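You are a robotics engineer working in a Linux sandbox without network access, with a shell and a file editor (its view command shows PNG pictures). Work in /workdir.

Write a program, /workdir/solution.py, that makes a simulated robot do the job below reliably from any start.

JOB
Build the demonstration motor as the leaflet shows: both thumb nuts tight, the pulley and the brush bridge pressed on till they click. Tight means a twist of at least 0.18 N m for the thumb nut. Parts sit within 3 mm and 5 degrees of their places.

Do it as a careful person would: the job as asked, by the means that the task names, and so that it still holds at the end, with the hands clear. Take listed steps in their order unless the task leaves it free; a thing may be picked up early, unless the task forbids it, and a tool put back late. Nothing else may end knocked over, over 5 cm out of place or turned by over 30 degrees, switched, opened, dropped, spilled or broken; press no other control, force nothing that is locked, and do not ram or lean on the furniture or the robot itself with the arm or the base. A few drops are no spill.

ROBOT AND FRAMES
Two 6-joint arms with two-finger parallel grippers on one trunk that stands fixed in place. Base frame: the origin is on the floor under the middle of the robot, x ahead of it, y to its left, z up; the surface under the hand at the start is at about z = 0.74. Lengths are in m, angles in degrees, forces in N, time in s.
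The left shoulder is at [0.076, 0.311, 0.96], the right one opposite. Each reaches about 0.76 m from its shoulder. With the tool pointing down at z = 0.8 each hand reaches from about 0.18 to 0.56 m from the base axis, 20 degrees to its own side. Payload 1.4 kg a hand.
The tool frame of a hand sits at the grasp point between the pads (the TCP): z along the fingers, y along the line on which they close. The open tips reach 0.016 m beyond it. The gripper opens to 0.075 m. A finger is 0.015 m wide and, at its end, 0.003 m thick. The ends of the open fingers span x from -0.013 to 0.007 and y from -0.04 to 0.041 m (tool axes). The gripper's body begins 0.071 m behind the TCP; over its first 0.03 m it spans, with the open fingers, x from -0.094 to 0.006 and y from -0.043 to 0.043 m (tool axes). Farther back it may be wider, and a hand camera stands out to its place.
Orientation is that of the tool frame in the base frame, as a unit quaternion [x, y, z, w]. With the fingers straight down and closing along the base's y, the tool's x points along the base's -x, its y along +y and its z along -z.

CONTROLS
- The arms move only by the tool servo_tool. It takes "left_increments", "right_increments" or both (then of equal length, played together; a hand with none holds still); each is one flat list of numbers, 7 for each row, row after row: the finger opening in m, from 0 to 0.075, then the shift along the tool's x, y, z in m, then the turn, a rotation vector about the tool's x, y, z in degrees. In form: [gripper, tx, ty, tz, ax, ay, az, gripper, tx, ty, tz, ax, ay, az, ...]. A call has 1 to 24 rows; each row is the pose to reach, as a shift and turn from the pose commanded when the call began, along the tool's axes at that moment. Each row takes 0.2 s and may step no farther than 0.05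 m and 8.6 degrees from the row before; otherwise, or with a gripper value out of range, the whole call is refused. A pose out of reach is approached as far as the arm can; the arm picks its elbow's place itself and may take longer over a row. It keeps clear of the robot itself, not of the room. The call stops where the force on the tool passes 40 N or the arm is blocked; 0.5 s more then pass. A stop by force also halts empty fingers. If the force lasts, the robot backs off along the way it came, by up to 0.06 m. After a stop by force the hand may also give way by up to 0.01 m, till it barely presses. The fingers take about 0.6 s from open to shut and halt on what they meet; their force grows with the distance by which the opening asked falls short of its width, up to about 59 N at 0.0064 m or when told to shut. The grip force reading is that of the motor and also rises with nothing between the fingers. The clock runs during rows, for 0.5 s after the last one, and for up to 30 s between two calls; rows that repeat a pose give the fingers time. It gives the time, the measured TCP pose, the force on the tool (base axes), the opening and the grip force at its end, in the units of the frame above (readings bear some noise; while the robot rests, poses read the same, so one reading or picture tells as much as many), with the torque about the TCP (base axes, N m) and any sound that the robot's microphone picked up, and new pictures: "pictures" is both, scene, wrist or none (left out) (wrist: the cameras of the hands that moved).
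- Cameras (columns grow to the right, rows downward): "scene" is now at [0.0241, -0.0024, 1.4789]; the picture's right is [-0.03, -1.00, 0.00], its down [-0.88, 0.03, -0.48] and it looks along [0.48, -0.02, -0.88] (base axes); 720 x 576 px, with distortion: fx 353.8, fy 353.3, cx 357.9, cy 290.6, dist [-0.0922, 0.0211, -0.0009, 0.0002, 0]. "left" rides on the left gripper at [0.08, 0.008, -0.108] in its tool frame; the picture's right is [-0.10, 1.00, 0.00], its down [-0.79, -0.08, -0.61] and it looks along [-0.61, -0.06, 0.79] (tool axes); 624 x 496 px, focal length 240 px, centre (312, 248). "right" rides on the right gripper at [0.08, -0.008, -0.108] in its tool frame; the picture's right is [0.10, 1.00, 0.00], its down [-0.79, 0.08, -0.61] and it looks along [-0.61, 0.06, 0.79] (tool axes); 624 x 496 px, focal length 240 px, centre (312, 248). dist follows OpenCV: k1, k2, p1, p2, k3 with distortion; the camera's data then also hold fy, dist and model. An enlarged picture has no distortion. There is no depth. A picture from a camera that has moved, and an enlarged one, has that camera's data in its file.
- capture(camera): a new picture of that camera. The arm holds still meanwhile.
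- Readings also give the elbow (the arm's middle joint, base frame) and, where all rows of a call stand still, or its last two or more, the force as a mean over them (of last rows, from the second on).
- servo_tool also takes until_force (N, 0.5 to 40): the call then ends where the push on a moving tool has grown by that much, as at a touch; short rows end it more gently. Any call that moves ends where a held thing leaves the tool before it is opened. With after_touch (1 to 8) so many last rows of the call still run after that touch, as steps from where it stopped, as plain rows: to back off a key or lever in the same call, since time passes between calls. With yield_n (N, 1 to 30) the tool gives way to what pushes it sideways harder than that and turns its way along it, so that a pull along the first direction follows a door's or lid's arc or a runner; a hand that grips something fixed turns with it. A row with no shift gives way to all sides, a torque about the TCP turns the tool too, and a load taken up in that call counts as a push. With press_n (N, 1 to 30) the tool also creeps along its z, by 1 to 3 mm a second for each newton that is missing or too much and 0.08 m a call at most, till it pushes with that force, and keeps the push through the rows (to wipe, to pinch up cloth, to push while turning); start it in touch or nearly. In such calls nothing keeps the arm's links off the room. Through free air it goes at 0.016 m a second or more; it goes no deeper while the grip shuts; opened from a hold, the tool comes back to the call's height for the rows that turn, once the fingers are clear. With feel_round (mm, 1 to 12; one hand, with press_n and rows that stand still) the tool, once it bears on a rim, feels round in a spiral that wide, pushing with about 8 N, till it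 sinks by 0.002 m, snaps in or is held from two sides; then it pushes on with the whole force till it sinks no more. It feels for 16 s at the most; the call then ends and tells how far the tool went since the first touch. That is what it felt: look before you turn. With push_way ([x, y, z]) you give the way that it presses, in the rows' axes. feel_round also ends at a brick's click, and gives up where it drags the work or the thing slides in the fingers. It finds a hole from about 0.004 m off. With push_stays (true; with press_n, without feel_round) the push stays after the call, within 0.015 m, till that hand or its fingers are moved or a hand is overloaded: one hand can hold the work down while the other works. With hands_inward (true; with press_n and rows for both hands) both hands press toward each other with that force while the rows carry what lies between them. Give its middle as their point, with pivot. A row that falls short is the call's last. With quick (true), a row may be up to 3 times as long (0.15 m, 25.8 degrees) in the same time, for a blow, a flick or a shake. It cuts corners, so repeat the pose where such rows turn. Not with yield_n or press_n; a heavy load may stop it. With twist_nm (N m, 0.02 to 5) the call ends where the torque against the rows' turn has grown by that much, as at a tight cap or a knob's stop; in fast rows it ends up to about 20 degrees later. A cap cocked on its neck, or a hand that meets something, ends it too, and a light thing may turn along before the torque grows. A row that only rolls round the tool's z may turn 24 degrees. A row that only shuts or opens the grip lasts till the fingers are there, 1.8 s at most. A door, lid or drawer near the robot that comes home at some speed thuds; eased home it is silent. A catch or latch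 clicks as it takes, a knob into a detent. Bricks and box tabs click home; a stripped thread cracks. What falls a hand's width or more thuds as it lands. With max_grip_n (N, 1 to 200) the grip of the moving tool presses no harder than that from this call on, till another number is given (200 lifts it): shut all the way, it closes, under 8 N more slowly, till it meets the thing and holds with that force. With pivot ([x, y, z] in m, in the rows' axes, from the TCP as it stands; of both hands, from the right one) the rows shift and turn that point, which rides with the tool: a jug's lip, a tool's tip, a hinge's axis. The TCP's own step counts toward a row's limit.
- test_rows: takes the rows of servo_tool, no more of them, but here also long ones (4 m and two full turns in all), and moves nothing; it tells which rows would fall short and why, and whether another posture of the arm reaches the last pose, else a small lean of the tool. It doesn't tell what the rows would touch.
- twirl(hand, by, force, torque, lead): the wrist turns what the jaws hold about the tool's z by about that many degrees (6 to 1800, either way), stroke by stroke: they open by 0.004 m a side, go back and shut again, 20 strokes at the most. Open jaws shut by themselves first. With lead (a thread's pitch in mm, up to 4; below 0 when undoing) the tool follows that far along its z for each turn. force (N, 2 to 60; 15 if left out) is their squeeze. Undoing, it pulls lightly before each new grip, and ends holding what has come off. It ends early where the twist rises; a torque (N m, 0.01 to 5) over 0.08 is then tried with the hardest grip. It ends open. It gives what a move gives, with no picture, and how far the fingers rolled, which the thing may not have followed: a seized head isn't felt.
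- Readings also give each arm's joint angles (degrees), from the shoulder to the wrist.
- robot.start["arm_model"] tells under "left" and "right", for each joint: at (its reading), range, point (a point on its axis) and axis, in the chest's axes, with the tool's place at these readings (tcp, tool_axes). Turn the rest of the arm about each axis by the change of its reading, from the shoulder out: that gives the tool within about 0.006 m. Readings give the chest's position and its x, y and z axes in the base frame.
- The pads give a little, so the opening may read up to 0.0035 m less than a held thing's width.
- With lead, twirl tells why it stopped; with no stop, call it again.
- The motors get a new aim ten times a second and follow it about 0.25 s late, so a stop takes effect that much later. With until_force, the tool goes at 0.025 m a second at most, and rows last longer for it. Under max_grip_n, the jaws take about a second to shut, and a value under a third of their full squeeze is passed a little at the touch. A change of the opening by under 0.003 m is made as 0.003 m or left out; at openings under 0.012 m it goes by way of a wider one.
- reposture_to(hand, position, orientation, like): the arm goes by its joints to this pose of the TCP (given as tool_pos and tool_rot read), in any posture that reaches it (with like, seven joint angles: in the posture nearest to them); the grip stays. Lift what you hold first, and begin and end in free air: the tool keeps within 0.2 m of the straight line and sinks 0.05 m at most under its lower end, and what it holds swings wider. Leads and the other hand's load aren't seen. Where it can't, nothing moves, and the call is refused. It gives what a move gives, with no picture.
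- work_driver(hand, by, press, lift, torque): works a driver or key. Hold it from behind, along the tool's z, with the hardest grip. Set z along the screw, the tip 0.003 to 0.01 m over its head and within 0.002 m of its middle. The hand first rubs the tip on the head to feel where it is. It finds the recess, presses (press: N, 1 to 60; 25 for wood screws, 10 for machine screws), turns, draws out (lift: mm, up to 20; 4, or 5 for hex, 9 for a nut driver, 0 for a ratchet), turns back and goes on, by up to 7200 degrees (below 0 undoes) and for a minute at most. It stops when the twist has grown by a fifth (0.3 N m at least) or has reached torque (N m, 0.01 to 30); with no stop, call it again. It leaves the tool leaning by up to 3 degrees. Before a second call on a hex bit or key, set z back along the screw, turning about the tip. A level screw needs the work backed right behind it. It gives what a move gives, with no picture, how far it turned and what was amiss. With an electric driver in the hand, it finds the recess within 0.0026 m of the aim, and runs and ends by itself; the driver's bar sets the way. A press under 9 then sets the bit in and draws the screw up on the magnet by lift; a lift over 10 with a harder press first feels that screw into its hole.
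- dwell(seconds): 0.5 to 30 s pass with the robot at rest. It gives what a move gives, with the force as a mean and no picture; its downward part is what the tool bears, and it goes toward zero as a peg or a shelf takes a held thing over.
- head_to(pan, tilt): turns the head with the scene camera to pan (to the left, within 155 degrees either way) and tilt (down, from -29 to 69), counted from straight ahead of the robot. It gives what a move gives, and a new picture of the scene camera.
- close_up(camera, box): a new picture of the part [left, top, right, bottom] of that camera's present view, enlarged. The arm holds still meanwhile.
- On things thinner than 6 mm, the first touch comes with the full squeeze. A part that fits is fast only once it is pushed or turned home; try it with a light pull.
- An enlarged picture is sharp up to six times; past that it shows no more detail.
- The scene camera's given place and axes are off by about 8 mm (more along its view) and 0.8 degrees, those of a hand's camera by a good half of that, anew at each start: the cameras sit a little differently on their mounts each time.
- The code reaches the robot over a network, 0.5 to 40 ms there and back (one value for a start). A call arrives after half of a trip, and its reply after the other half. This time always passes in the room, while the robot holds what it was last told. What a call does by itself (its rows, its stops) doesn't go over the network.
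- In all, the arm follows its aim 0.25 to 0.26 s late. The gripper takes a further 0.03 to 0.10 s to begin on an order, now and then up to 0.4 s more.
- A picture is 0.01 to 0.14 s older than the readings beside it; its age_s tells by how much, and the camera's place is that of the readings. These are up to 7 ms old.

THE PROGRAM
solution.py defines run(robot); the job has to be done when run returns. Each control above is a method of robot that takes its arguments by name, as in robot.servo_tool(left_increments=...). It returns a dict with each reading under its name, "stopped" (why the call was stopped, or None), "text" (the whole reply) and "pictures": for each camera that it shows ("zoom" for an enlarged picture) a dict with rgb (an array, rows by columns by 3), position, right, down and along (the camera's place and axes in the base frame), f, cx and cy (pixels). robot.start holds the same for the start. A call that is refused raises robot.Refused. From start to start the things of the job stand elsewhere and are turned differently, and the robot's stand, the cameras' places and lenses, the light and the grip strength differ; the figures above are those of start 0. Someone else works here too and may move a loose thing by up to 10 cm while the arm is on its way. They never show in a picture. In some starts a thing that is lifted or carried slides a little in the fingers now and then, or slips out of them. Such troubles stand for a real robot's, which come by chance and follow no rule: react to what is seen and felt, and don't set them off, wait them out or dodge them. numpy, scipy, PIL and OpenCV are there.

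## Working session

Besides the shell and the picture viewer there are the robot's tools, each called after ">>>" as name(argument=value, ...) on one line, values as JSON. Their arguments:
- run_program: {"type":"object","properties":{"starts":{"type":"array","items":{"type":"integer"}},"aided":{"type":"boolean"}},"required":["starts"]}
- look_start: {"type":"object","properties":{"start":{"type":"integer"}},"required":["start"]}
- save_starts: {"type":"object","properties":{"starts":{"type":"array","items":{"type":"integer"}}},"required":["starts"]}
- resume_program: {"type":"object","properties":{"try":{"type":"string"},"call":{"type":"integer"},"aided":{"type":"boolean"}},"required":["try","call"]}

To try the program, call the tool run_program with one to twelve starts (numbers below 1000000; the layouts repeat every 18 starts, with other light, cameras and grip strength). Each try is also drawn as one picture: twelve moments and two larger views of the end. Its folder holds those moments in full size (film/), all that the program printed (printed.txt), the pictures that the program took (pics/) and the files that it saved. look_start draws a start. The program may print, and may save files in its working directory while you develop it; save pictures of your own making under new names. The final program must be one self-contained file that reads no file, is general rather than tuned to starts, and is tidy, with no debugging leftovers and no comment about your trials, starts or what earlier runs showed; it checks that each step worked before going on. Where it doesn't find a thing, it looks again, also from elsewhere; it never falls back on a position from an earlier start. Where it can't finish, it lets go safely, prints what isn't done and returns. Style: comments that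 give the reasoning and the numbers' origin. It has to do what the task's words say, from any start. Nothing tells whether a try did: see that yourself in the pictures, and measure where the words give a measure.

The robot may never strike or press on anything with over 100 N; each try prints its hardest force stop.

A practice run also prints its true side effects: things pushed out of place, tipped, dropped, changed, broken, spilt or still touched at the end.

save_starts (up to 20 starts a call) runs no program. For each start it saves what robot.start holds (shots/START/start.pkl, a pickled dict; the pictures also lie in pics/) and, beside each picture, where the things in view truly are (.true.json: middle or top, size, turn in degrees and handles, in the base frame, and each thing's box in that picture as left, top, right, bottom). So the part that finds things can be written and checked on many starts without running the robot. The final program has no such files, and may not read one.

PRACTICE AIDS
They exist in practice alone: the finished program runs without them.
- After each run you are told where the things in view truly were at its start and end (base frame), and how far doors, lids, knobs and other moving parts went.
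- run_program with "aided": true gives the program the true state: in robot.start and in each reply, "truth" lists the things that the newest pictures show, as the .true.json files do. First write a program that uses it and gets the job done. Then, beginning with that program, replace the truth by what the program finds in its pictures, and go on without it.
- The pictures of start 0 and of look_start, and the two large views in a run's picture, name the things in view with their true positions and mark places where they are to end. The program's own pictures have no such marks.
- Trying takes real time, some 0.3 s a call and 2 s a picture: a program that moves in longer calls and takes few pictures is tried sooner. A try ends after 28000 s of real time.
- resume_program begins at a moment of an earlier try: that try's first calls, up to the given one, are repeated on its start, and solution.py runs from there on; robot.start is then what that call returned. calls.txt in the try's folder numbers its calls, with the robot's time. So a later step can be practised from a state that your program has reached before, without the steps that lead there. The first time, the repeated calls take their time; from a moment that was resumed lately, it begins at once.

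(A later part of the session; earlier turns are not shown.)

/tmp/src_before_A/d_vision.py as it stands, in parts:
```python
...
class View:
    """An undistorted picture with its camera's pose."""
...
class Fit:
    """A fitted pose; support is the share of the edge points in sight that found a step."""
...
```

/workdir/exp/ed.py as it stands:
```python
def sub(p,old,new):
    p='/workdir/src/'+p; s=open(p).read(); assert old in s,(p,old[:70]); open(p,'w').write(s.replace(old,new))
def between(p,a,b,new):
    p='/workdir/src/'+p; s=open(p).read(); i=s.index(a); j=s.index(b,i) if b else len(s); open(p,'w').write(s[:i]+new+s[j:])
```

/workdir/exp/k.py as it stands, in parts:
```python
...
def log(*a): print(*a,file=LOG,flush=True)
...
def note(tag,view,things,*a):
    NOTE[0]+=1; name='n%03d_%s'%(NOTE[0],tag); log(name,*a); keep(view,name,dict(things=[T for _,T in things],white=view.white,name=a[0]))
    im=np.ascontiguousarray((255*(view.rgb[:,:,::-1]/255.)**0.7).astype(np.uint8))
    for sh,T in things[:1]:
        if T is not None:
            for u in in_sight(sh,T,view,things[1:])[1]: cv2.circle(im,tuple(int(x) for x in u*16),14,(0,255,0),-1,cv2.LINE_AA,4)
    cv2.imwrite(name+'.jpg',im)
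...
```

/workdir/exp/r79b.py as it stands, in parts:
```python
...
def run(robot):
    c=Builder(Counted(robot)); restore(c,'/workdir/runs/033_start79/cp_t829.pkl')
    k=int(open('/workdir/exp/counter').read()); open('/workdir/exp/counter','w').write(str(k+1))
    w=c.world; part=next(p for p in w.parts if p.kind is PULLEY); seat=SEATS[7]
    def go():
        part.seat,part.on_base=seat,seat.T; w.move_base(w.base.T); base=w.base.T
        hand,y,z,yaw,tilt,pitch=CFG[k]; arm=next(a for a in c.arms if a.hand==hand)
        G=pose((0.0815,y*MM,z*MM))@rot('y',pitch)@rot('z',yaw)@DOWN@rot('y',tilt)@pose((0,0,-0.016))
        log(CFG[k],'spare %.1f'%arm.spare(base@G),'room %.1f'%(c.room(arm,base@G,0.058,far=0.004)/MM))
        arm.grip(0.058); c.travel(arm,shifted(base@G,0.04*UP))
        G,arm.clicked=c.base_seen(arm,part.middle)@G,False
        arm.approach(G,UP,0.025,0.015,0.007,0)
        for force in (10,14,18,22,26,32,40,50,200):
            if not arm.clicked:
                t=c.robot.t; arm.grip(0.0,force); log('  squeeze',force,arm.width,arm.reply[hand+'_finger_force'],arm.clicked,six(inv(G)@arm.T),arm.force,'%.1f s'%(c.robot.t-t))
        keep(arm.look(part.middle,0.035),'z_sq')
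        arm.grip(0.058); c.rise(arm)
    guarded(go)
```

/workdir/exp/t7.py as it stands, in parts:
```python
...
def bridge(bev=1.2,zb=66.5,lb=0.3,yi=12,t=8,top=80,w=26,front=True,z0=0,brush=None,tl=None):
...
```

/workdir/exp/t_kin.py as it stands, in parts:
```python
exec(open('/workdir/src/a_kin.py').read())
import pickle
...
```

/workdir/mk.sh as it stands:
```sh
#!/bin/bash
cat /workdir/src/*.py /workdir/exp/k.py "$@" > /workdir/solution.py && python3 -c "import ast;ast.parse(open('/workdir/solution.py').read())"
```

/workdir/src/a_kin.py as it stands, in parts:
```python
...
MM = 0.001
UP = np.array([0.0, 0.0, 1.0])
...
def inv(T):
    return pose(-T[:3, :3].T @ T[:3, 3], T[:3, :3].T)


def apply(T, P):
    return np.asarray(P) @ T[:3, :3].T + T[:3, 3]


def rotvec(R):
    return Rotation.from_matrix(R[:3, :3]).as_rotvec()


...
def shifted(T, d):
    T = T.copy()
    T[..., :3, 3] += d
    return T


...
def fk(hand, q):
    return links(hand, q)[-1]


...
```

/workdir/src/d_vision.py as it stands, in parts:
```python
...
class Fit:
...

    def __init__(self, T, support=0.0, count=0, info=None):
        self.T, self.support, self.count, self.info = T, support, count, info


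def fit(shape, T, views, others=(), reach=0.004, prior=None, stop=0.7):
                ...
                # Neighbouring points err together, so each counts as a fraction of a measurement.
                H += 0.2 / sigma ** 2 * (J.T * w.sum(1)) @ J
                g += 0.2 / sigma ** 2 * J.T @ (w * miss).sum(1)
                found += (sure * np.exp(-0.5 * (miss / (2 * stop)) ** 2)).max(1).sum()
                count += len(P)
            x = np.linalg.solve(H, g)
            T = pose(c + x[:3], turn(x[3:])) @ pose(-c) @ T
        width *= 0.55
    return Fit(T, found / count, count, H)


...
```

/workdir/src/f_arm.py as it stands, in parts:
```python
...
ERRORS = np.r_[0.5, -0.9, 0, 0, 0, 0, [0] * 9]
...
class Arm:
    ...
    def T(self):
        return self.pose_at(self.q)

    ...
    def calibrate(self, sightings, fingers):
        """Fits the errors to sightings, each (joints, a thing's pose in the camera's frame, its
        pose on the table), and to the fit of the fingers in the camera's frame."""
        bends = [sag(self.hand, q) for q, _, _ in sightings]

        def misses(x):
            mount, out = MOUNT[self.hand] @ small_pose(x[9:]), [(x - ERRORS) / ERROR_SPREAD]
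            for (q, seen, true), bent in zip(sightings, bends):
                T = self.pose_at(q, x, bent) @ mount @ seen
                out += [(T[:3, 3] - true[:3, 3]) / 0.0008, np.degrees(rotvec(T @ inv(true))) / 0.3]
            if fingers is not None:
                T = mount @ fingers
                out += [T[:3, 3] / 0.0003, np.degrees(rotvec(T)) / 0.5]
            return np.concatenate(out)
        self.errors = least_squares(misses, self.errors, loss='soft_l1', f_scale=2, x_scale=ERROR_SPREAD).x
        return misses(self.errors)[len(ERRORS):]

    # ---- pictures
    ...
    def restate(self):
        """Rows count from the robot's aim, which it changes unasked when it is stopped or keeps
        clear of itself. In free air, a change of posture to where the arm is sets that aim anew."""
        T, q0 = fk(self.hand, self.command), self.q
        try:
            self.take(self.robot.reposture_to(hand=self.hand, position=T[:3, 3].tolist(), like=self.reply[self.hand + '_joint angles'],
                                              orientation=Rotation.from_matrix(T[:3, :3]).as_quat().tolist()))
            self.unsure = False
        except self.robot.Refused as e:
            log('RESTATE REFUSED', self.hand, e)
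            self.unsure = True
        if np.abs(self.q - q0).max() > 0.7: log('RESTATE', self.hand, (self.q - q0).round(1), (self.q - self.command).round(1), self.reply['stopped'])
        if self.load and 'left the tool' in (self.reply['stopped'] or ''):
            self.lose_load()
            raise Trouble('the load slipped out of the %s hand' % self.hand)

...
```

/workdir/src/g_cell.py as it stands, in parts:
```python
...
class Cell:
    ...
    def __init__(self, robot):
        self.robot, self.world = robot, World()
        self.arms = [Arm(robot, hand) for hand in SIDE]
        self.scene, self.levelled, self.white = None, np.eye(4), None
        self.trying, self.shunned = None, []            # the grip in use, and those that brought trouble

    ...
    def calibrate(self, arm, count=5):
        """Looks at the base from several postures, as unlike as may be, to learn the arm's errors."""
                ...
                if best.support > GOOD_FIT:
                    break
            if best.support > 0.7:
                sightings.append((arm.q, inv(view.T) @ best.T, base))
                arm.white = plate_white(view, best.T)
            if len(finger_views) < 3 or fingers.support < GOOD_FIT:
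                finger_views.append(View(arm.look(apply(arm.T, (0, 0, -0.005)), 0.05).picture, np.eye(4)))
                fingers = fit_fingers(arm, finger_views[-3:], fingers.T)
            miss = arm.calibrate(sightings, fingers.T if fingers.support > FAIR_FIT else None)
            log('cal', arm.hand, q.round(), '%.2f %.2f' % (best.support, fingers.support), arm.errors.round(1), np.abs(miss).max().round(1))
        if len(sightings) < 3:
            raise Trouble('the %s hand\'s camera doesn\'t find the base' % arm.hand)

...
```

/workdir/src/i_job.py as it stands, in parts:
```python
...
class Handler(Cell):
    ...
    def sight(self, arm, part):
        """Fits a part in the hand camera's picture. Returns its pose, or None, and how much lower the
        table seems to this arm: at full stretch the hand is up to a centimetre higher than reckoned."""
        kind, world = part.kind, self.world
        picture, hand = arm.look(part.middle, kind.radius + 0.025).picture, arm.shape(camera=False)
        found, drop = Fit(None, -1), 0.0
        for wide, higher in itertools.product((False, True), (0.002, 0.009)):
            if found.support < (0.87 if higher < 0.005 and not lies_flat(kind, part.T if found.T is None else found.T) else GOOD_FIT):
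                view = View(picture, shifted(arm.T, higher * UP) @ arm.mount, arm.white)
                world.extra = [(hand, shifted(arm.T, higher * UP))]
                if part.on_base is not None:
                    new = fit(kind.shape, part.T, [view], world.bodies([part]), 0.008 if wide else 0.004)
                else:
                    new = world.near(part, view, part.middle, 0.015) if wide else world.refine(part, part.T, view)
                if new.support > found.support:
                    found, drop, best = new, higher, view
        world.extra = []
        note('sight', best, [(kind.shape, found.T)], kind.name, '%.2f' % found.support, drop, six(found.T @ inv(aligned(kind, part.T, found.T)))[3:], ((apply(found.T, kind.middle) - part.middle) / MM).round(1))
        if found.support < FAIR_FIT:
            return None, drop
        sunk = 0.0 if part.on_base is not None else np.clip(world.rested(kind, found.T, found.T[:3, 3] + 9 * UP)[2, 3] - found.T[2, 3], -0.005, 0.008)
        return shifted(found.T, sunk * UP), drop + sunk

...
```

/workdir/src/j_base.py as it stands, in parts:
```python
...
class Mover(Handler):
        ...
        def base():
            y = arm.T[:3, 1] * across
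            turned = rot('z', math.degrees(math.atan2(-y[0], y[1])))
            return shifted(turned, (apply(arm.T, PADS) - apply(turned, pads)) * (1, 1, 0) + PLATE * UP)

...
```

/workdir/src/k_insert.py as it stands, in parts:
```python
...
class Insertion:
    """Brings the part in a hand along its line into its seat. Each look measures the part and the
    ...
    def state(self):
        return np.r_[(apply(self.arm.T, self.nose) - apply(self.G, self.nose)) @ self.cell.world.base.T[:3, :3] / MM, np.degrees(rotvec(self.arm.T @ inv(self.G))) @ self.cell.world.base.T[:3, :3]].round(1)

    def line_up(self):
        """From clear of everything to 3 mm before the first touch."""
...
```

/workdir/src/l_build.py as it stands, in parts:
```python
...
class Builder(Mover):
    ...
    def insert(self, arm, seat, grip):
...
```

```bash
cd /workdir && cat src/j_base.py src/k_insert.py
```

```text
# ---------------------------------------------------------------- bringing the base within reach

def working_poses():
    """For each step but the nuts, the hand on whose side its part lies, and tool poses (in the base's
    frame) of which it needs one."""
    def tool(x, y, z, yaws, tilts=(-15, 0, 15), rolls=(0,)):
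        return [pose(np.array([x, y, z]) * MM) @ rot('x', roll) @ rot('z', yaw) @ DOWN @ rot('y', tilt)
                for yaw in yaws for tilt in tilts for roll in rolls]
    steps = [('left', tool(x, 0, 135, (0, 180))) for _, x in ENDS]
    steps += [('right', tool(POCKET_X, y, 135, (90, 270))) for y in (-POCKET_Y, POCKET_Y)]
    steps += [('right', tool(POCKET_X, 0, 110, (0, 180))), ('right', tool(PIN_X, 0, 165, (0, 180)))]
    steps += [('right', tool(130, 0, 58, (0,), (0, 15), (-30, 0, 30)) + tool(135, 0, 55, (180,), (-40, -52), (-30, 0, 30)))]
    return [(hand, np.array(poses)) for hand, poses in steps]


class Mover(Handler):
    """The base often stands beyond where a hand can work on it from above, so it is drawn nearer."""

    def effort(self, B):
        """How awkward the job is for each of these poses of the base, in the costs of a Site.
        Passing a part to the other hand costs 1.5, and a step that no hand can do costs 8."""
        def cost(arm, poses):
            spare = arm.spare(B[:, None] @ poses).max(1)
            return np.where(spare > 3, awkward(spare), 8)
        steps = [[cost(arm, poses) + 1.5 * (arm.hand != hand) for arm in self.arms] for hand, poses in working_poses()]
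        steps += [[stroke_cost(arm, B @ seat.T) + 1.5 * (arm.hand != 'left') for arm in self.arms] for seat in SEATS if seat.kind is NUT]
        return np.min(steps, axis=1).sum(0)

    def base_goal(self):
        """The handiest pose to which the base can slide straight, and the parts that lie in that way."""
        world, now = self.world, self.world.base.T
        goals = np.array([now] + [pose((x, y, PLATE)) @ rot('z', yaw_of(now) + a) for x in np.arange(0.28, 0.47, 0.015)
                                  for y in np.arange(-0.15, 0.151, 0.015) for a in range(-30, 31, 10)])
        ends = np.array([shifted(B, 0.006 * unit(now[:3, 3] - B[:3, 3] + (1e-6, 0, 0))) for B in goals])     # a slide ends that short
        merit = -np.maximum(self.effort(goals), self.effort(ends)) - [0.7 + 6 * d + 0.02 * a for d, a in (gap(now, B) for B in goals)]
        merit[0] = -self.effort(now[None])[0]
        rim = np.array([(x, y, -15) for x in np.linspace(-125, 125, 26) for y in (-65, 65)]
                       + [(x, y, -15) for x in (-125, 125) for y in np.linspace(-65, 65, 14)]) * MM
        fixed = world.boards + [b for b in (world.leaflet,) if b]
        loose = [part for part in world.parts if part.T is not None and part.on_base is None]

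        def margin(B):
            P = apply(B, rim)
            return min([0.01] + [-depth_in(shape, apply(inv(T), P)).max() for shape, T in fixed])

        def in_the_way(part, way):
            P = np.vstack([apply(inv(B) @ part.T, part.kind.shape.corners) for B in way])
            return (np.abs(P[:, :2]) - BASE.high[:2]).max(1).min() < 0.012
        best, least = (merit[0], [now], [part for part in loose if in_the_way(part, [now])]), min(0.008, margin(now) - 0.001)
        for i in np.argsort(-merit):
            if merit[i] <= best[0]:
                break
            way = [blend(now, goals[i], t) for t in np.linspace(0, 1, 9)]
            if world.on_table(apply(goals[i], rim), -0.01).all() and all(margin(B) >= least for B in way[::-1]):
                blockers = [part for part in loose if in_the_way(part, way)]
                best = max(best, (merit[i] - 0.6 * len(set(blockers) - set(best[2])), way, blockers), key=lambda b: b[0])
        log('GOAL', six(now).round(), six(best[1][-1]).round(), 'effort %.1f -> %.1f' % (-merit[0], self.effort(best[1][-1][None])[0]), [p.kind.name for p in best[2]])
        return best[1:]

    def base_grip(self, goal):
        """A hand and its pose in the base's frame, with a fingertip down in each pocket."""
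        now, options = self.world.base.T, []
        for arm, yaw, tilt in itertools.product(self.arms, (0, 180), range(-35, 31, 5)):
            G = pose((POCKET_X * MM, 0, 0.0035 + 0.006 * abs(math.sin(math.radians(tilt))))) @ rot('z', yaw) @ DOWN @ rot('y', tilt) @ pose((0, 0, -0.016))
            spare = min(arm.spare(shifted(now @ G, 0.07 * UP)), *(arm.spare(blend(now, goal, t) @ G) for t in (0, 0.5, 1)))
            if spare > 2:
                room = min(self.room(arm, shifted(B @ G, 0.012 * UP), 0.066, [self.world.base] * (B is goal), far=0.004) for B in (now, goal))
                options.append((min(spare, 20) - 0.4 * abs(tilt + 5) + 5000 * room, room, arm, G))
        options = [option for option in options if option[1] > 0.0005]
        if not options:
            raise Trouble('no hand can grip the base')
        return max(options, key=lambda option: option[0])[2:]

    def drag(self, goal):
        """Slides the base by its pockets' walls. It takes about 9 N, or 5 N with half its weight
        lifted, which so soft an arm gives only by aiming far ahead."""
        world, start = self.world, self.world.base.T
        arm, G = self.base_grip(goal)
        self.park(*(other for other in self.arms if other is not arm))
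        arm.grip(0.066)
        self.travel(arm, shifted(start @ G, 0.07 * UP))
        seen = self.base_seen(arm, start[:3, 3])
        arm.approach(seen @ G, UP, 0.035, 0.024, 0.015, 0.007, 0)
        if gap(arm.T, seen @ G)[0] > 0.005 or abs(arm.grip(0.0) - 0.0505) > 0.004:
            raise Trouble('the fingers missed the base\'s pockets')
        pads, across = apply(inv(start) @ arm.T, PADS), start[:3, 1] @ arm.T[:3, 1]
        G, force, span = inv(start) @ arm.T, 5.0, 0.09          # span: the lever of the friction under it

        def base():
            y = arm.T[:3, 1] * across
            turned = rot('z', math.degrees(math.atan2(-y[0], y[1])))
            return shifted(turned, (apply(arm.T, PADS) - apply(turned, pads)) * (1, 1, 0) + PLATE * UP)

        def twist(A, B):
            return np.r_[(B - A)[:2, 3], span * math.radians(wrap(yaw_of(B) - yaw_of(A)))]
        whole = twist(start, goal)
        for _ in range(30):
            now = base()
            left = np.linalg.norm(twist(now, goal))
            log('drag', (twist(now, goal) / MM).round(), force, six(inv(now @ G) @ arm.T).round(1), arm.force)
            if left < 0.005:
                break
            aim = blend(start, goal, min(1.0, (twist(start, now) @ whole / np.linalg.norm(whole) + 0.025) / np.linalg.norm(whole)))
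            step = twist(now, aim)
            way = unit(step)
            arm.move(aim @ G, 0.04, push=np.r_[force * way[:2], 6, 0, 0, force * span * way[2]])
            share = twist(now, base()) @ way / np.linalg.norm(step)
            force = round(min(11.0, max(1.0, force + np.clip(2 * (0.7 - share), -1.5, 1.0))), 1)
        arm.follow([arm.q] * 2)
        world.move_base(base())
        arm.grip(0.066)
        self.rise(arm, 0.07)
        self.park(arm)
        self.locate_base()

    def fetch_base(self):
        for _ in range(5):
            self.reserved, blockers = self.base_goal()
            if blockers:
                self.put_aside(blockers[0])
            elif len(self.reserved) > 1:
                self.drag(self.reserved[-1])
            else:
                break
        self.reserved = []

    def base_seen(self, arm, P):
        """The base's pose as this arm's camera tells it, from a picture round a point."""
        world, view = self.world, arm.look(P, 0.12)
        others = world.bodies([world.base]) + [(arm.shape(camera=False), arm.T)]
        others += [(arm.load.kind.shape, arm.T @ arm.grasp)] if arm.load else []
        found = Fit(None, -1)
        for reach in (0.004, 0.008, 0.016):
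            if found.support < 0.72:
                prior = world.base.T, (reach, reach, 0.002, 0.6, 0.6, 500 * reach)
                found = max(found, fit(BASE.shape, world.base.T, [view], others, reach, prior), key=lambda f: f.support)
        note('base', view, [(BASE.shape, found.T)] + others, '%.2f' % found.support, found.count, six(inv(world.base.T) @ found.T))
        if found.support < 0.55:
            raise Trouble('the base is not where it was')
        if gap(found.T, world.base.T)[0] > 0.003 or gap(found.T, world.base.T)[1] > 1.5:
            world.move_base(found.T)
        return found.T


# ---------------------------------------------------------------- putting a part in its seat

class Insertion:
    """Brings the part in a hand along its line into its seat. Each look measures the part and the
    base with the same camera, so the arm's own errors drop out, all but a millimetre or two."""

    # What to do each time that the part sticks: wiggle it, look again, or set it on anew so many mm aside.
    REMEDIES = ('wiggle', 'look', 'wiggle', (1.3, 0), (-1.3, 0), (0, 1.3), (0, -1.3), 'wiggle', (2.4, 0), (-2.4, 0), (0, 2.4), (0, -2.4))

    def __init__(self, cell, arm, seat, place):
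        self.cell, self.arm, self.seat, self.place = cell, arm, seat, place     # place: the seat, turned as suits the grip
        self.aside = np.zeros(3)
        self.aim(cell.world.base.T)

    def aim(self, base):
        self.base, self.G, self.out = base, base @ self.place @ inv(self.arm.grasp), base[:3, :3] @ self.seat.out
        self.nose = apply(inv(self.G) @ base, self.seat.T[:3, 3])       # what enters first, in the tool's frame

    def look(self):
        self.cell.inspect(self.arm)
        self.aim(self.cell.base_seen(self.arm, apply(self.cell.world.base.T, self.seat.T[:3, 3])))

    def left(self):
        return (apply(self.arm.T, self.nose) - apply(self.G, self.nose)) @ self.out

    def beside(self):
        return self.arm.steer(self.G, self.nose, self.out)[0]

    def at(self, left):
        return shifted(self.G, left * self.out + self.aside)

    def state(self):
        return np.r_[(apply(self.arm.T, self.nose) - apply(self.G, self.nose)) @ self.cell.world.base.T[:3, :3] / MM, np.degrees(rotvec(self.arm.T @ inv(self.G))) @ self.cell.world.base.T[:3, :3]].round(1)

    def line_up(self):
        """From clear of everything to 3 mm before the first touch."""
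        arm, entry, self.aside = self.arm, self.seat.entry, np.zeros(3)
        self.look()
        if not (arm.reaches(self.G, -2) and arm.reaches(self.at(self.left()), -2)):
            raise Trouble('the %s lies badly in the fingers' % self.seat.kind.name)
        arm.move(self.at(self.left() - 0.004), learn=True)
        if self.left() > entry + 0.04:                  # magnets and bridge pass close by the armature
            self.trim(0.001)
        arm.approach(self.G, self.out, *np.arange(self.left() - 0.008, entry + 0.02, -0.016), entry + 0.014, entry + 0.009)
        self.look()
        arm.approach(self.G, self.out, entry + 0.005)
        self.trim(0.0007)
        log('lined', self.state())

    def trim(self, within):
        for _ in range(3):
            beside, change = self.arm.steer(self.at(0), self.nose, self.out)
            if beside < within and np.abs(change).max() < 0.6:
                break
            self.arm.follow([self.arm.q + 0.8 * change])

    def feed(self, depth, tries=len(REMEDIES), near=0.0):
        """Goes on till no more than depth (m) is left, pushing with about 4 N at most; within near
        (m) of its seat it tries only three remedies. Returns whether it got there."""
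        arm, stuck = self.arm, 0
        for _ in range(45):
            before = self.left()
            if before < depth or stuck > (3 if before < near else tries) or self.beside() > 0.007:
                break
            if stuck:
                remedy = self.REMEDIES[stuck - 1]
                if remedy == 'wiggle' and self.seat.kind is PULLEY and before > self.seat.entry - 0.003:
                    remedy = 0, 0                       # no weight holds it to the shaft's end, so it would only stray
                before += self.free(remedy, before)
                stuck = 0 if before - self.left() > 0.0012 else stuck + 1
            else:
                remedy, step = '', min(0.012 if before < self.seat.entry - 0.014 else 0.005, before + 0.003)
                arm.move(self.at(before - step), 0.03, bear=1.0 - 0.5 * (before < near))
                stuck = int(before - self.left() < 0.45 * step)
                if not stuck and self.left() > self.seat.entry + 0.001:
                    self.trim(0.0008)
            log('  feed', remedy, stuck, self.state(), arm.force)
        return self.left() < max(depth, near)

    def free(self, remedy, left):
        """Tries to free a part that sticks. Returns by how much a new look has changed what is left."""
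        arm, change = self.arm, 0.0
        if remedy == 'wiggle':
            arm.wiggle(arm.steer(self.at(0), self.nose, self.out, 0.001)[1], self.nose, self.out, 1.3, 0.15, 2.5)
            return change
        if remedy == 'look':
            self.look()
            change, remedy = self.left() - left, (0, 0)
        # A picture tells least along the camera's line of sight, so that way is tried first.
        first = unit(np.cross(self.G[:3, 1], self.out))
        self.aside = (remedy[0] * first + remedy[1] * np.cross(self.out, first)) * MM
        arm.move(self.at(left + change + 0.0035), 0.03)
        if self.left() > self.seat.entry + 0.0005:
            self.trim(0.0008)
        arm.move(self.at(left + change - 0.004), 0.015)
        return change

    def back_off(self):
        for pull in (0, 0, 2, 4, 6):
            if self.left() < self.seat.clear - 0.006:
                self.arm.move(self.at(self.seat.clear), 0.04, push=pull * self.out)
        self.arm.follow([self.arm.q])

    def lower(self):
        """Seats a part that only has to rest in its place. The last millimetres it finds by its weight."""
        if self.seat.kind is ARMATURE:                  # 1 mm off along its axis, a collar hangs in the slot's mouth
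            seated = self.feed(0.0002) or self.left() < 0.002
        else:
            seated = self.feed(0.0012, near=0.0045)
        if not seated:
            return False
        self.arm.move(self.at(min(self.left(), 0.001) - 0.003), bear=0)
        log('  home', self.state(), self.arm.force)
        return True

    def press(self, most):
        """Pushes harder and harder, up to most (N), till the part clicks home, which takes about 15 N.
        A level push of 14 N would slide the base, so from 12 N on the hand also bears down."""
        arm = self.arm
        for force in range(4, most + 1, 2):
            before = self.left()
            push = -force * self.out - max(0, 1.2 * (force - 12)) * (1 - self.out[2]) * UP
            stopped = arm.send(arm.commands([arm.joints_for(self.at(before - d)) for d in (0.001, 0.002, 0.002)], push, 1)[0])
            log('  press', force, self.state(), arm.force, arm.clicked)
            if stopped and not arm.load:
                raise Trouble('the %s slipped out of the fingers' % self.seat.name)
            if arm.clicked or stopped or force > 8 and before - self.left() > 0.004:
                break
        arm.follow([arm.q] * 3)


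class Wrench:
    """Turns a thumb nut about its stud, stroke by stroke, with the fingers straight down."""

    WIDE = 0.048                                        # 11 mm a side clear of the nut

    def __init__(self, arm, seat, base, tool=NUT_TOOL):
        self.arm, self.seat, self.base, self.tool = arm, seat, base, tool
        self.lead = 0.0                                 # how much higher (m) it must aim: the hand may sag by 4 mm
        # The longest run of yaws in reach, clockwise from above, in which the wrist rolls one way.
        yaws, fine = np.arange(0, -720, -15), np.tile(in_stroke(arm, base @ seat.T, tool), 2)
        runs = [list(yaws[i:i + n]) for n in range(15, 0, -1) for i in range(24) if fine[i:i + n].all()]
        self.yaws = max(runs, key=lambda run: (len(run), min(arm.spare(self.at(yaw)) for yaw in run)), default=[])

    def at(self, yaw):
        return self.base @ self.seat.T @ rot('z', yaw) @ self.tool

    def joints(self, yaw):
        return self.arm.joints_for(shifted(self.at(yaw), self.lead * UP))

    def yaw(self):
        """The hand's yaw, counted as those of the stroke are."""
        middle = np.mean(self.yaws)
        return middle - wrap(yaw_of(self.at(middle) @ inv(self.arm.T)))

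    def turn(self, yaws, push=0.0, **how):
        """Turns through these yaws while it pushes down (N). Returns whether the twist stopped it."""
        arm = self.arm
        commands, _ = arm.commands([self.joints(yaw) for yaw in yaws], -push * UP, 0)
        stopped = arm.send(commands + commands[-1:], quick=True, **how)
        log('  turn', round(self.yaw() - yaws[-1], 1), six(inv(self.at(self.yaw())) @ arm.T), arm.force, arm.torque, 'w %.1f' % (arm.width / MM), stopped)
        if stopped and 'torque grew' not in stopped:
            raise Trouble('the %s arm was stopped: %s' % (arm.hand, stopped))
        if arm.opening == self.WIDE:
            self.lead = np.clip(self.lead + 0.7 * (self.at(0) - arm.T)[2, 3], -0.006, 0.006)
        return bool(stopped)

    def go_back(self):
        self.arm.grip(self.WIDE)
        if self.arm.unsure:
            self.arm.restate()
        self.turn([yaw for yaw in self.yaws[::-1] if yaw > self.yaw() + 5] or self.yaws[:1])

    def take_hold(self, force):
        if abs(self.arm.grip(0.0, force) - 0.025) > 0.003:
            raise Trouble('the fingers don\'t close on the %s' % self.seat.name)

    def holds(self, ahead):
        """Whether the thread holds the nut when the hand aims so far (m) upward: 0.5 N for each mm."""
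        arm, start = self.arm, self.arm.T
        arm.move(shifted(start, ahead * UP), 0.03)
        log('  pull', round((arm.T - start)[2, 3] / MM, 1), arm.force)
        return (arm.T - start)[2, 3] < ahead / 2

    def undo(self):
        """Turns the nut back in the hardest grip till it comes off, and ends holding it."""
        for _ in range(2 + int(2700 / np.ptp(self.yaws))):
            self.turn(self.yaws[1:])
            self.take_hold(200)
            self.turn(self.yaws[-2::-1])
            if not self.holds(0.011):
                return
            self.arm.grip(self.WIDE)
        raise Trouble('the %s doesn\'t come undone' % self.seat.name)

    def run_down(self):
        """Spins the nut down in a light grip, which slips before it can do harm."""
        for stroke in range(2 + int(2700 / np.ptp(self.yaws))):
            self.take_hold(12)
            stopped = self.turn(self.yaws[1:], 1.0 * (stroke < 2), twist_nm=0.08)
            self.go_back()
            if stopped:
                return

    def draw_tight(self, torque):
        """Turns on in the hardest grip till three readings of the twist average this torque (N m).
        Each step is so short that even a nut that stood fast would get only 0.12 N m more.
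        Returns over how many degrees the twist rose, or None if it didn't get so far."""
        arm, twists, began = self.arm, [0, 0, 0], None
        self.take_hold(200)
        aim = self.yaw()
        while len(twists) < 45 and aim > self.yaws[-1] and (len(twists) < 15 or max(twists[-6:]) > 0.08):
            aim -= math.degrees(np.clip(torque + 0.12 - max(arm.torque[2], np.mean(twists[-2:])), 0, 0.4) / STIFF[5])
            arm.follow([self.joints(aim)])
            twists.append(arm.torque[2])
            log('  tight', torque, round(self.yaw() - aim, 2), round(self.yaw() - self.yaws[0], 1), six(inv(self.at(self.yaw())) @ arm.T)[:3], arm.force, arm.torque, 'w %.1f' % (arm.width / MM))
            if began is None and twists[-1] > 0.12:
                began = self.yaw()
            if np.mean(twists[-3:]) > torque and min(twists[-3:]) > torque - 0.05:
                return began - self.yaw()
        return None

    def tighten(self, torque):
        """Returns whether the nut got tight. Down on its bar, its twist rises over 13 degrees or more.
        A more sudden stop may be a fingertip against the bar: it must come again with the hand higher."""
        gradual = 10
        for _ in range(4 + int(150 / np.ptp(self.yaws))):
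            self.run_down()
            rise = self.draw_tight(torque)
            tight = rise is not None and rise > gradual
            if rise is not None and not tight:
                log('SUDDEN', rise)
                self.tool, gradual = pose(0.002 * UP) @ self.tool, -np.inf
            self.go_back()
            if tight:
                return True
        return False
```

```bash
cd /workdir && cat src/l_build.py
```

```text
# ---------------------------------------------------------------- building the motor

TIGHT = 0.32        # N m as read: the 0.18 that is asked, and 0.14 that the joints' friction may add to the reading
SQUEEZE_OPEN = 0.056    # post and pulley span 40 mm when it is home, and up to 48 mm before


class Builder(Mover):
    def fit_part(self, seat):
        """One step of the leaflet; after a trouble it goes on from where the part has got to."""
        part = next((part for part in self.world.parts if part.seat is seat), None) or self.mount(seat)
        if seat.kind is NUT and not part.fastened:
            self.tighten(part)
        if seat.kind is PULLEY and not part.fastened:
            self.squeeze(part)
        if seat.kind is BRIDGE and not part.fastened:
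            self.unseat(part, seat.T)
        self.confirm(part)

    def mount(self, seat):
        """Takes a part to its seat, by way of other grips if need be."""
        world = self.world
        for _ in range(9):
            parts = [part for part in world.parts if part.kind is seat.kind and not part.seat]
            if all(part.T is None for part in parts):
                self.sweep(parts[0])
            parts = [part for part in parts if part.on_base is not None] or [part for part in parts if part.T is not None]
            if seat.kind is NUT and parts[0].on_base is not None:
                arm = self.unscrew(parts[0], seat)
                self.insert(arm, seat, Grip(arm.hold, arm.T, Wrench.WIDE, 0))
                return parts[0]
            plans = [plan for plan in (self.plan(part, seat, False) for part in parts) if plan and plan[0] < 3.3]
            for part in sorted(parts, key=lambda part: -part.T[2, 2]):
                plans = plans or [plan for plan in [self.plan(part, seat)] if plan]
            part = min(plans, key=lambda plan: plan[0])[1][0][0].part if plans else parts[0]
            if not plans:
                self.make_way(part, seat)
                continue
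            if self.leaning_on(part):
                self.put_aside(self.leaning_on(part))
                continue
            cost, moves = min(plans, key=lambda plan: plan[0])
            log('PLAN', seat.name, '%.1f' % cost, [(a.arm.hand[0], g.hold.lean, round(g.hold.width / MM), round(g.cost, 1), round(h.cost, 1)) for a, g, b, h in moves])
            here, take, _, leave = moves[0]
            if len(moves) > 1:
                self.shift(moves[0])
            elif self.pick(here.arm, part, take):
                self.insert(here.arm, seat, leave)
                return part
        raise Trouble('the %s can\'t be brought to its place' % seat.kind.name)

    def loose(self, but):
        return [part for part in self.world.parts if part is not but and part.T is not None and part.on_base is None]

    def leaning_on(self, part):
        for other in self.loose(part) if lies_flat(part.kind, part.T, 10) else ():
            if other.kind is not ARMATURE and not lies_flat(other.kind, other.T, 10) and clearance(part.body, other.body) < 0.002:
                return other

    def make_way(self, part, seat):
        """No grip brings a part to its seat: moves a loose part that hinders, the base or the part itself."""
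        place = seat.kind.shape, self.world.base.T @ seat.T
        others = sorted(self.loose(part), key=lambda other: min(clearance(part.body, other.body, 0.2), 0.6 * clearance(place, other.body, 0.3)))
        for other in others[:4]:
            T, other.T = other.T, None
            plan, other.T = self.plan(part, seat), T
            if plan:
                return self.put_aside(other)
        if not any(self.seat_site(arm, part, seat).cheapest() for arm in self.arms):
            self.fetch_base()
        elif self.nudge(part):
            return
        elif others and clearance(part.body, others[0].body, 0.06) < 0.05:
            return self.put_aside(others[0])
        raise Trouble('no grip brings the %s to its place' % seat.kind.name)

    def insert(self, arm, seat, grip):
        part, base, self.trying = arm.load, self.world.base.T, grip.T
        place = inv(base) @ grip.T @ inv(grip.hold.G)
        if part.kind is NUT:                            # it goes on with the wrist turned back for the first stroke
            wrench = Wrench(arm, seat, base, inv(arm.grasp))
            if len(wrench.yaws) < 3:
                raise Trouble('the nut lies badly in the fingers')
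            place = seat.T @ rot('z', wrench.yaws[0])
        job = Insertion(self, arm, seat, place)
        self.travel(arm, job.at(seat.clear))
        for _ in range(4):
            job.line_up()
            if self.start_nut(job, wrench) if part.kind is NUT else self.press_on(job) if part.kind in (PULLEY, BRIDGE) else job.lower():
                part.seat, part.on_base, part.fastened = seat, seat.T, arm.clicked and part.kind in (PULLEY, BRIDGE)
                self.release(arm, Wrench.WIDE if part.kind is NUT else grip.opening)
                part.fastened &= arm.clicked
                return self.world.move_base(self.world.base.T)
            log('BACK OFF')
            job.back_off()
        raise Trouble('the %s won\'t go in' % seat.name)

    def press_on(self, job):
        job.arm.clicked = False
        if not job.feed(job.seat.entry - 0.005):
            return False
        mark(self, 'press_' + job.seat.kind.name)
        job.feed(0.002, 3)
        if job.beside() > 0.0045 and not job.arm.clicked:
            return False
        job.press(18 if job.seat.kind is PULLEY else 22)
        return True

    def squeezes(self, part):
        """Ways to put one finger on the pulley's face and the other behind its post, clear of the
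        armature and of the nut: each a merit, an arm and its pose in the base's frame."""
        base = self.world.base.T
        for (y, z), yaw, tilt, arm in itertools.product(((-0.013, 0.046), (-0.006, 0.058)), (90, 270), range(-45, 46, 15), self.arms):
            G = pose((0.0805, y, z)) @ rot('z', yaw) @ DOWN @ rot('y', tilt) @ pose((0, 0, -0.016))
            spare = min(arm.spare(base @ G), arm.spare(shifted(base @ G, 0.04 * UP)))
            if spare > 3:
                room = self.room(arm, base @ G, SQUEEZE_OPEN, far=0.004) + self.room(arm, base @ G, 0.041, [part], far=0.0005)
                yield min(spare, 15) + 3000 * room - 6 * self.troubles_at(base @ G), arm, G

    def squeeze(self, part):
        """Presses the pulley home between the fingers, which can't slide the base. Askew it may stick,
        so there are three tries. If none gives a click, it has to go on the other way round."""
        for _ in range(3):
            _, arm, G = max(self.squeezes(part), key=lambda option: option[0])
            self.trying = self.world.base.T @ G
            self.park(*(other for other in self.arms if other is not arm))
            arm.grip(SQUEEZE_OPEN)
            self.travel(arm, shifted(self.trying, 0.04 * UP))
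            G, arm.clicked = self.base_seen(arm, part.middle) @ G, False
            arm.approach(G, UP, 0.025, 0.015, 0.007, 0)
            if gap(arm.T, G)[0] > 0.005:
                raise Trouble('the fingers met something beside the pulley')
            for force in (10, 22, 32, 45):              # a light first touch lets it slide in square
                if not arm.clicked:
                    arm.grip(0.0, force)
                    log('  squeeze', arm.hand, force, arm.width, arm.clicked, six(inv(G) @ arm.T))
            arm.grip(SQUEEZE_OPEN)
            part.fastened = arm.clicked
            self.rise(arm)
            if part.fastened:
                return
            self.shunned.append(G)
        self.unseat(part, part.seat.T @ twins(PULLEY)[2])

    def start_nut(self, job, wrench):
        """Sets the nut on its stud and gives it a first turn; a light pull tells if the thread has caught."""
        arm = job.arm
        if not job.feed(job.seat.entry - 0.001, 7, job.seat.entry + 0.0005) or job.beside() > 0.004:
            return False
        arm.move(job.at(job.left() - 0.003), 0.03)
        log('  on stud', job.state(), arm.force)
        wrench.base, wrench.tool = job.base, pose(job.left() * UP) @ inv(arm.grasp)
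        wrench.turn(wrench.yaws[1:], 3.0, twist_nm=0.15)
        if wrench.holds(0.006):
            return True
        wrench.tool = pose(0.015 * UP) @ wrench.tool
        arm.move(wrench.at(wrench.yaw()))
        wrench.turn(wrench.yaws[::-1])
        return False

    def wrench_on(self, part, seat):
        """Brings a hand's open fingers down round a nut on its stud."""
        wrench = max((Wrench(arm, seat, self.world.base.T) for arm in self.arms), key=lambda w: len(w.yaws) + 4 * (w.arm is self.nearest(part)))
        if len(wrench.yaws) < 3:
            raise Trouble('no hand can turn the %s' % seat.name)
        arm, start = wrench.arm, wrench.yaws[0]
        self.park(*(other for other in self.arms if other is not arm))
        if arm.opening != Wrench.WIDE:
            arm.grip(Wrench.WIDE)
        self.travel(arm, shifted(wrench.at(start), 0.035 * UP))
        wrench.base, found = self.examine(arm, part, seat)
        if found.support < 0.45:
            self.unseat(part, None)
        arm.approach(wrench.at(start), UP, 0.02, 0.008, 0)
        return wrench

    def tighten(self, part):
        wrench = self.wrench_on(part, part.seat)
        mark(self, 'nut_%d' % SEATS.index(part.seat))
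        part.fastened = wrench.tighten(TIGHT)
        self.rise(wrench.arm)
        if not part.fastened:
            raise Trouble('the %s doesn\'t get tight' % part.seat.name)

    def unscrew(self, part, seat):
        """Takes a nut that has jammed on its stud off again, to start it anew. Returns the arm that holds it."""
        wrench = self.wrench_on(part, seat)
        wrench.undo()
        arm = wrench.arm
        arm.grasp = inv(wrench.tool) @ pose((seat.entry - 0.001) * UP)
        arm.load, arm.hold, part.held, part.on_base = part, Hold(inv(arm.grasp), arm.width, 0, 0), True, None
        self.lift(arm, 0.025 * UP)
        self.inspect(arm, 0.003)
        return arm

    def nearest(self, part):
        return min(self.arms, key=lambda arm: np.linalg.norm(arm.T[:3, 3] - part.middle))

    def examine(self, arm, part, seat, *also):
        """The base's pose and the fit of a part in or near its seat, as this arm's camera sees them."""
        kind, world = part.kind, self.world
        base = self.base_seen(arm, part.middle)
        view = arm.look(part.middle, kind.radius + 0.015, arm.white)
        others = [(shape, base @ inv(world.base.T) @ T) for shape, T in world.bodies([part])] + [(arm.shape(camera=False), arm.T)]
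        found = Fit(None, -1)
        for i, place in enumerate([*also] + [shifted(seat.T, seat.out * out) for out in (0, 0.004, 0.009)]):
            if found.support < 0.8 or i <= len(also):
                new = world.fit_on_base(kind, base @ place, view, others)
                found = new if new.support > found.support + 0.04 else found
        note('seated', view, [(kind.shape, found.T)] + others, kind.name, '%.2f' % found.support, found.count, (apply(inv(base) @ found.T, kind.middle) - apply(seat.T, kind.middle)).round(4) / MM, six(inv(base) @ found.T @ inv(seat.T))[3:])
        return base, found

    def vantages(self, part):
        """Arms and poses from which to look at a part on the base, each from another side."""
        P, others, chosen = apply(part.T, part.kind.shape.filling), self.world.bodies([part]), []
        for distance in (0.19, 0.23, 0.27):
            options = [(arm, self.viewpoint(arm, part.middle, distance, yaw, tilt)) for arm in self.arms for tilt in (10, -15) for yaw in range(0, 360, 30)]
            options = [(arm, T) for arm, T in options if arm.reaches(T, 5) and self.room(arm, T) > 0.02]
            for arm, T in sorted(options, key=lambda o: hidden((o[1] @ o[0].mount)[:3, 3], P, others).mean() + 0.3 * gap(o[0].T, o[1])[0]):
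                if len(chosen) < 2 and all(gap(T, S)[1] > 50 for S in chosen):
                    chosen.append(T)
                    yield arm, T

    def confirm(self, part):
        """Measures how a part sits, and looks from other sides before it believes bad news. The
        limits keep within the job's 3 mm and 5 degrees; the bars need the armature quite home."""
        kind, seat, arm, bad, enough = part.kind, part.seat, self.nearest(part), [], 0.55
        proud, tilted = (0.001, 1.5) if kind is ARMATURE else (0.0022, 4)
        views = [(arm, None)] * int(np.linalg.norm(arm.T[:3, 3] - part.middle) < 0.13)
        for arm, T in itertools.chain(views, self.vantages(part)):
            if T is not None:
                self.park(*(other for other in self.arms if other is not arm))
                self.travel(arm, T)
            base, found = self.examine(arm, part, seat, *bad)
            if found.support > enough:
                sits = aligned(kind, inv(base) @ found.T, seat.T)
                off = apply(sits, kind.middle) - apply(seat.T, kind.middle)
                if off @ seat.out < proud and np.linalg.norm(off) < 0.0035 and gap(sits, seat.T)[1] < tilted:
                    return
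                if not part.fastened:                   # a poorer fit doesn't overrule this one
                    enough = max(enough, found.support - 0.07)
                if not part.fastened or found.support > GOOD_FIT:
                    bad = [sits]
        if bad or not part.fastened:                    # only a good fit overrules a click or a tight twist
            self.unseat(part, bad[0] if bad else None)

    def unseat(self, part, on_base):
        part.seat, part.on_base, part.T, part.fastened = None, on_base, None, False
        self.world.move_base(self.world.base.T)
        part.top = UP if on_base is None else part.T[:3, 2]
        raise Trouble('the %s doesn\'t sit in its place' % part.kind.name)

    # ---- the whole job

    def prepare(self):
        self.first_look()
        for arm in self.arms:
            self.calibrate(arm, 4)
            self.park(arm)

    def let_go(self):
        """Sets down whatever is held, and draws the empty hands up."""
        for arm in self.arms:
            if arm.load and arm.width < arm.hold.width - 0.006:
                arm.lose_load()
            if arm.load:
                arm.load.T = arm.T @ arm.grasp
                if self.room(arm, arm.T) < 0.015:
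                    self.lift(arm, self.way_off(arm.load))
                self.put_back(arm)
            elif arm.T[2, 3] < 0.9:
                arm.follow([arm.q])
                if arm.opening == 0:
                    arm.grip(min(OPEN, arm.width + 0.012))
                self.rise(arm, 0.06)

    def persist(self, step, *args):
        """Does a step; after a trouble it frees the hands, looks afresh and tries again."""
        for attempt in range(7):
            try:
                if attempt:
                    self.let_go()
                    if step != self.prepare:
                        self.look_again()
                        mark(self, 't%d' % self.robot.n)
                return step(*args)
            except (Trouble, ValueError, self.robot.Refused) as trouble:
                last = trouble
                if not isinstance(trouble, Trouble): log('ERROR', traceback.format_exc())
                if self.trying is not None:
                    self.shunned.append(self.trying)
                self.trying = None
                print('Trying again:', trouble)
                log('TROUBLE', trouble)
        raise Trouble(last)

    def build(self, to_do):
        """Works through the leaflet's steps, and strikes each off the list once it has been seen done."""
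        self.persist(self.prepare)
        mark(self, 'cal')
        self.persist(self.fetch_base)
        mark(self, 'base')
        # The magnets alone stand loose, so they are checked once more at the end.
        for seat in SEATS + [seat for seat in SEATS if seat.kind in (RED, BLUE)]:
            self.shunned = []
            to_do.add(seat)
            self.persist(self.fit_part, seat)
            to_do.remove(seat)
            mark(self, str(SEATS.index(seat)))

    def withdraw(self):
        """Frees the hands and draws them clear. A load for which no place is found is lowered where it
        is, till something bears it."""
        for last_resort in (False, False, True, True):
            try:
                for arm in self.arms:
                    if arm.load and last_resort:
                        self.touch_down(arm, arm.T, 60)
                        self.release(arm, min(OPEN, arm.width + 0.012))
                self.let_go()
                return self.park()
            except (Trouble, ValueError, self.robot.Refused) as trouble:
                print('While drawing the hands clear:', trouble)


def run(robot):
    builder, to_do = Builder(robot), set(SEATS)
    try:
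        builder.build(to_do)
    except Trouble as trouble:
        print('Giving up:', trouble)
        log('GAVE UP', trouble)
    builder.withdraw()
    if to_do:
        print('Not done:', ', '.join(seat.name for seat in SEATS if seat in to_do))
    else:
        print('The motor is built.')
        log('DONE')
```

```bash
cd /workdir && cp -r src /tmp/src_1255 && cat > /tmp/e42.py <<'EOF'
import sys; sys.path.insert(0,'/workdir/exp')
from ed import *
s=open('/workdir/src/a_kin.py').read()
doc='''"""Builds the demonstration motor in the leaflet's order: posts, armature, bars, thumb nuts, pulley,
magnets and brush bridge.

The arms are soft and their readings are some degrees off, while the parts fit within a millimetre. So:
- Every thing has a shape, which is fitted to the edges in the pictures. The scene camera finds the things.
- Each hand's camera looks at the base from several postures, which gives that arm's errors.
- The base is drawn to where the hands can work on it from above.
- A planner picks the grips, and rests on the table between them for parts that lie the wrong way.
- Before a part goes in, one camera measures both it and the base. The last millimetres go by feel.
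- Each step is checked by sight, and by the click or the twist where there is one. After any trouble the
  hands are freed, the table is looked at afresh and the step is taken up where it has got to.

Lengths are in m and angles in degrees, unless a comment says otherwise. Poses are 4 x 4 matrices.
"""
'''
open('/workdir/src/a_kin.py','w').write(doc+s)
sub('d_vision.py','''    def __init__(self, T, support=0.0, count=0, info=None):
        self.T, self.support, self.count, self.info = T, support, count, info''','''    def __init__(self, T, support=0.0, count=0):
        self.T, self.support, self.count = T, support, count''')
sub('d_vision.py','return Fit(T, found / count, count, H)','return Fit(T, found / count, count)')
sub('f_arm.py','''        return misses(self.errors)[len(ERRORS):]
''','')
sub('f_arm.py','T, q0 = fk(self.hand, self.command), self.q','T = fk(self.hand, self.command)')
sub('f_arm.py','''        except self.robot.Refused as e:
            log('RESTATE REFUSED', self.hand, e)
''','''        except self.robot.Refused:
            log('RESTATE REFUSED', self.hand)
''')
sub('f_arm.py','''        if np.abs(self.q - q0).max() > 0.7: log('RESTATE', self.hand, (self.q - q0).round(1), (self.q - self.command).round(1), self.reply['stopped'])
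''','')
sub('g_cell.py','miss = arm.calibrate(','arm.calibrate(')
sub('g_cell.py',', arm.errors.round(1), np.abs(miss).max().round(1))',', arm.errors.round(1))')
sub('i_job.py','found, drop, best = new, higher, view','found, drop = new, higher')
sub('i_job.py',"note('sight', best,","note('sight', View(picture, shifted(arm.T, drop * UP) @ arm.mount, arm.white),")
between('k_insert.py','    def state(self):','    def line_up(self):','')
sub('k_insert.py',"remedy, step = '', min(0.012","step = min(0.012")
sub('k_insert.py',"log('  feed', remedy, stuck,","log('  feed', stuck,")
open('/workdir/exp/k.py','a').write('''
def _state(self):
    return np.r_[(apply(self.arm.T, self.nose) - apply(self.G, self.nose)) @ self.cell.world.base.T[:3, :3] / MM, np.degrees(rotvec(self.arm.T @ inv(self.G))) @ self.cell.world.base.T[:3, :3]].round(1)
Insertion.state=_state
_free=Insertion.free
def _free2(self,remedy,left): log('  remedy',remedy); return _free(self,remedy,left)
Insertion.free=_free2
''')
EOF
python3 /tmp/e42.py; cat exp/ed.py; sed -n 25,40p src/k_insert.py; grep -n "info" src/*.py; grep -n "base_seen" src/*.py
```

```text
def sub(p,old,new):
    p='/workdir/src/'+p; s=open(p).read(); assert old in s,(p,old[:70]); open(p,'w').write(s.replace(old,new))
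def between(p,a,b,new):
    p='/workdir/src/'+p; s=open(p).read(); i=s.index(a); j=s.index(b,i) if b else len(s); open(p,'w').write(s[:i]+new+s[j:])
    def left(self):
        return (apply(self.arm.T, self.nose) - apply(self.G, self.nose)) @ self.out

    def beside(self):
        return self.arm.steer(self.G, self.nose, self.out)[0]

    def at(self, left):
        return shifted(self.G, left * self.out + self.aside)

    def line_up(self):
        """From clear of everything to 3 mm before the first touch."""
        arm, entry, self.aside = self.arm, self.seat.entry, np.zeros(3)
        self.look()
        if not (arm.reaches(self.G, -2) and arm.reaches(self.at(self.left()), -2)):
            raise Trouble('the %s lies badly in the fingers' % self.seat.kind.name)
        arm.move(self.at(self.left() - 0.004), learn=True)
src/j_base.py:84:        seen = self.base_seen(arm, start[:3, 3])
src/j_base.py:129:    def base_seen(self, arm, P):
src/k_insert.py:23:        self.aim(self.cell.base_seen(self.arm, apply(self.cell.world.base.T, self.seat.T[:3, 3])))
src/l_build.py:130:            G, arm.clicked = self.base_seen(arm, part.middle) @ G, False
src/l_build.py:203:        base = self.base_seen(arm, part.middle)
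```

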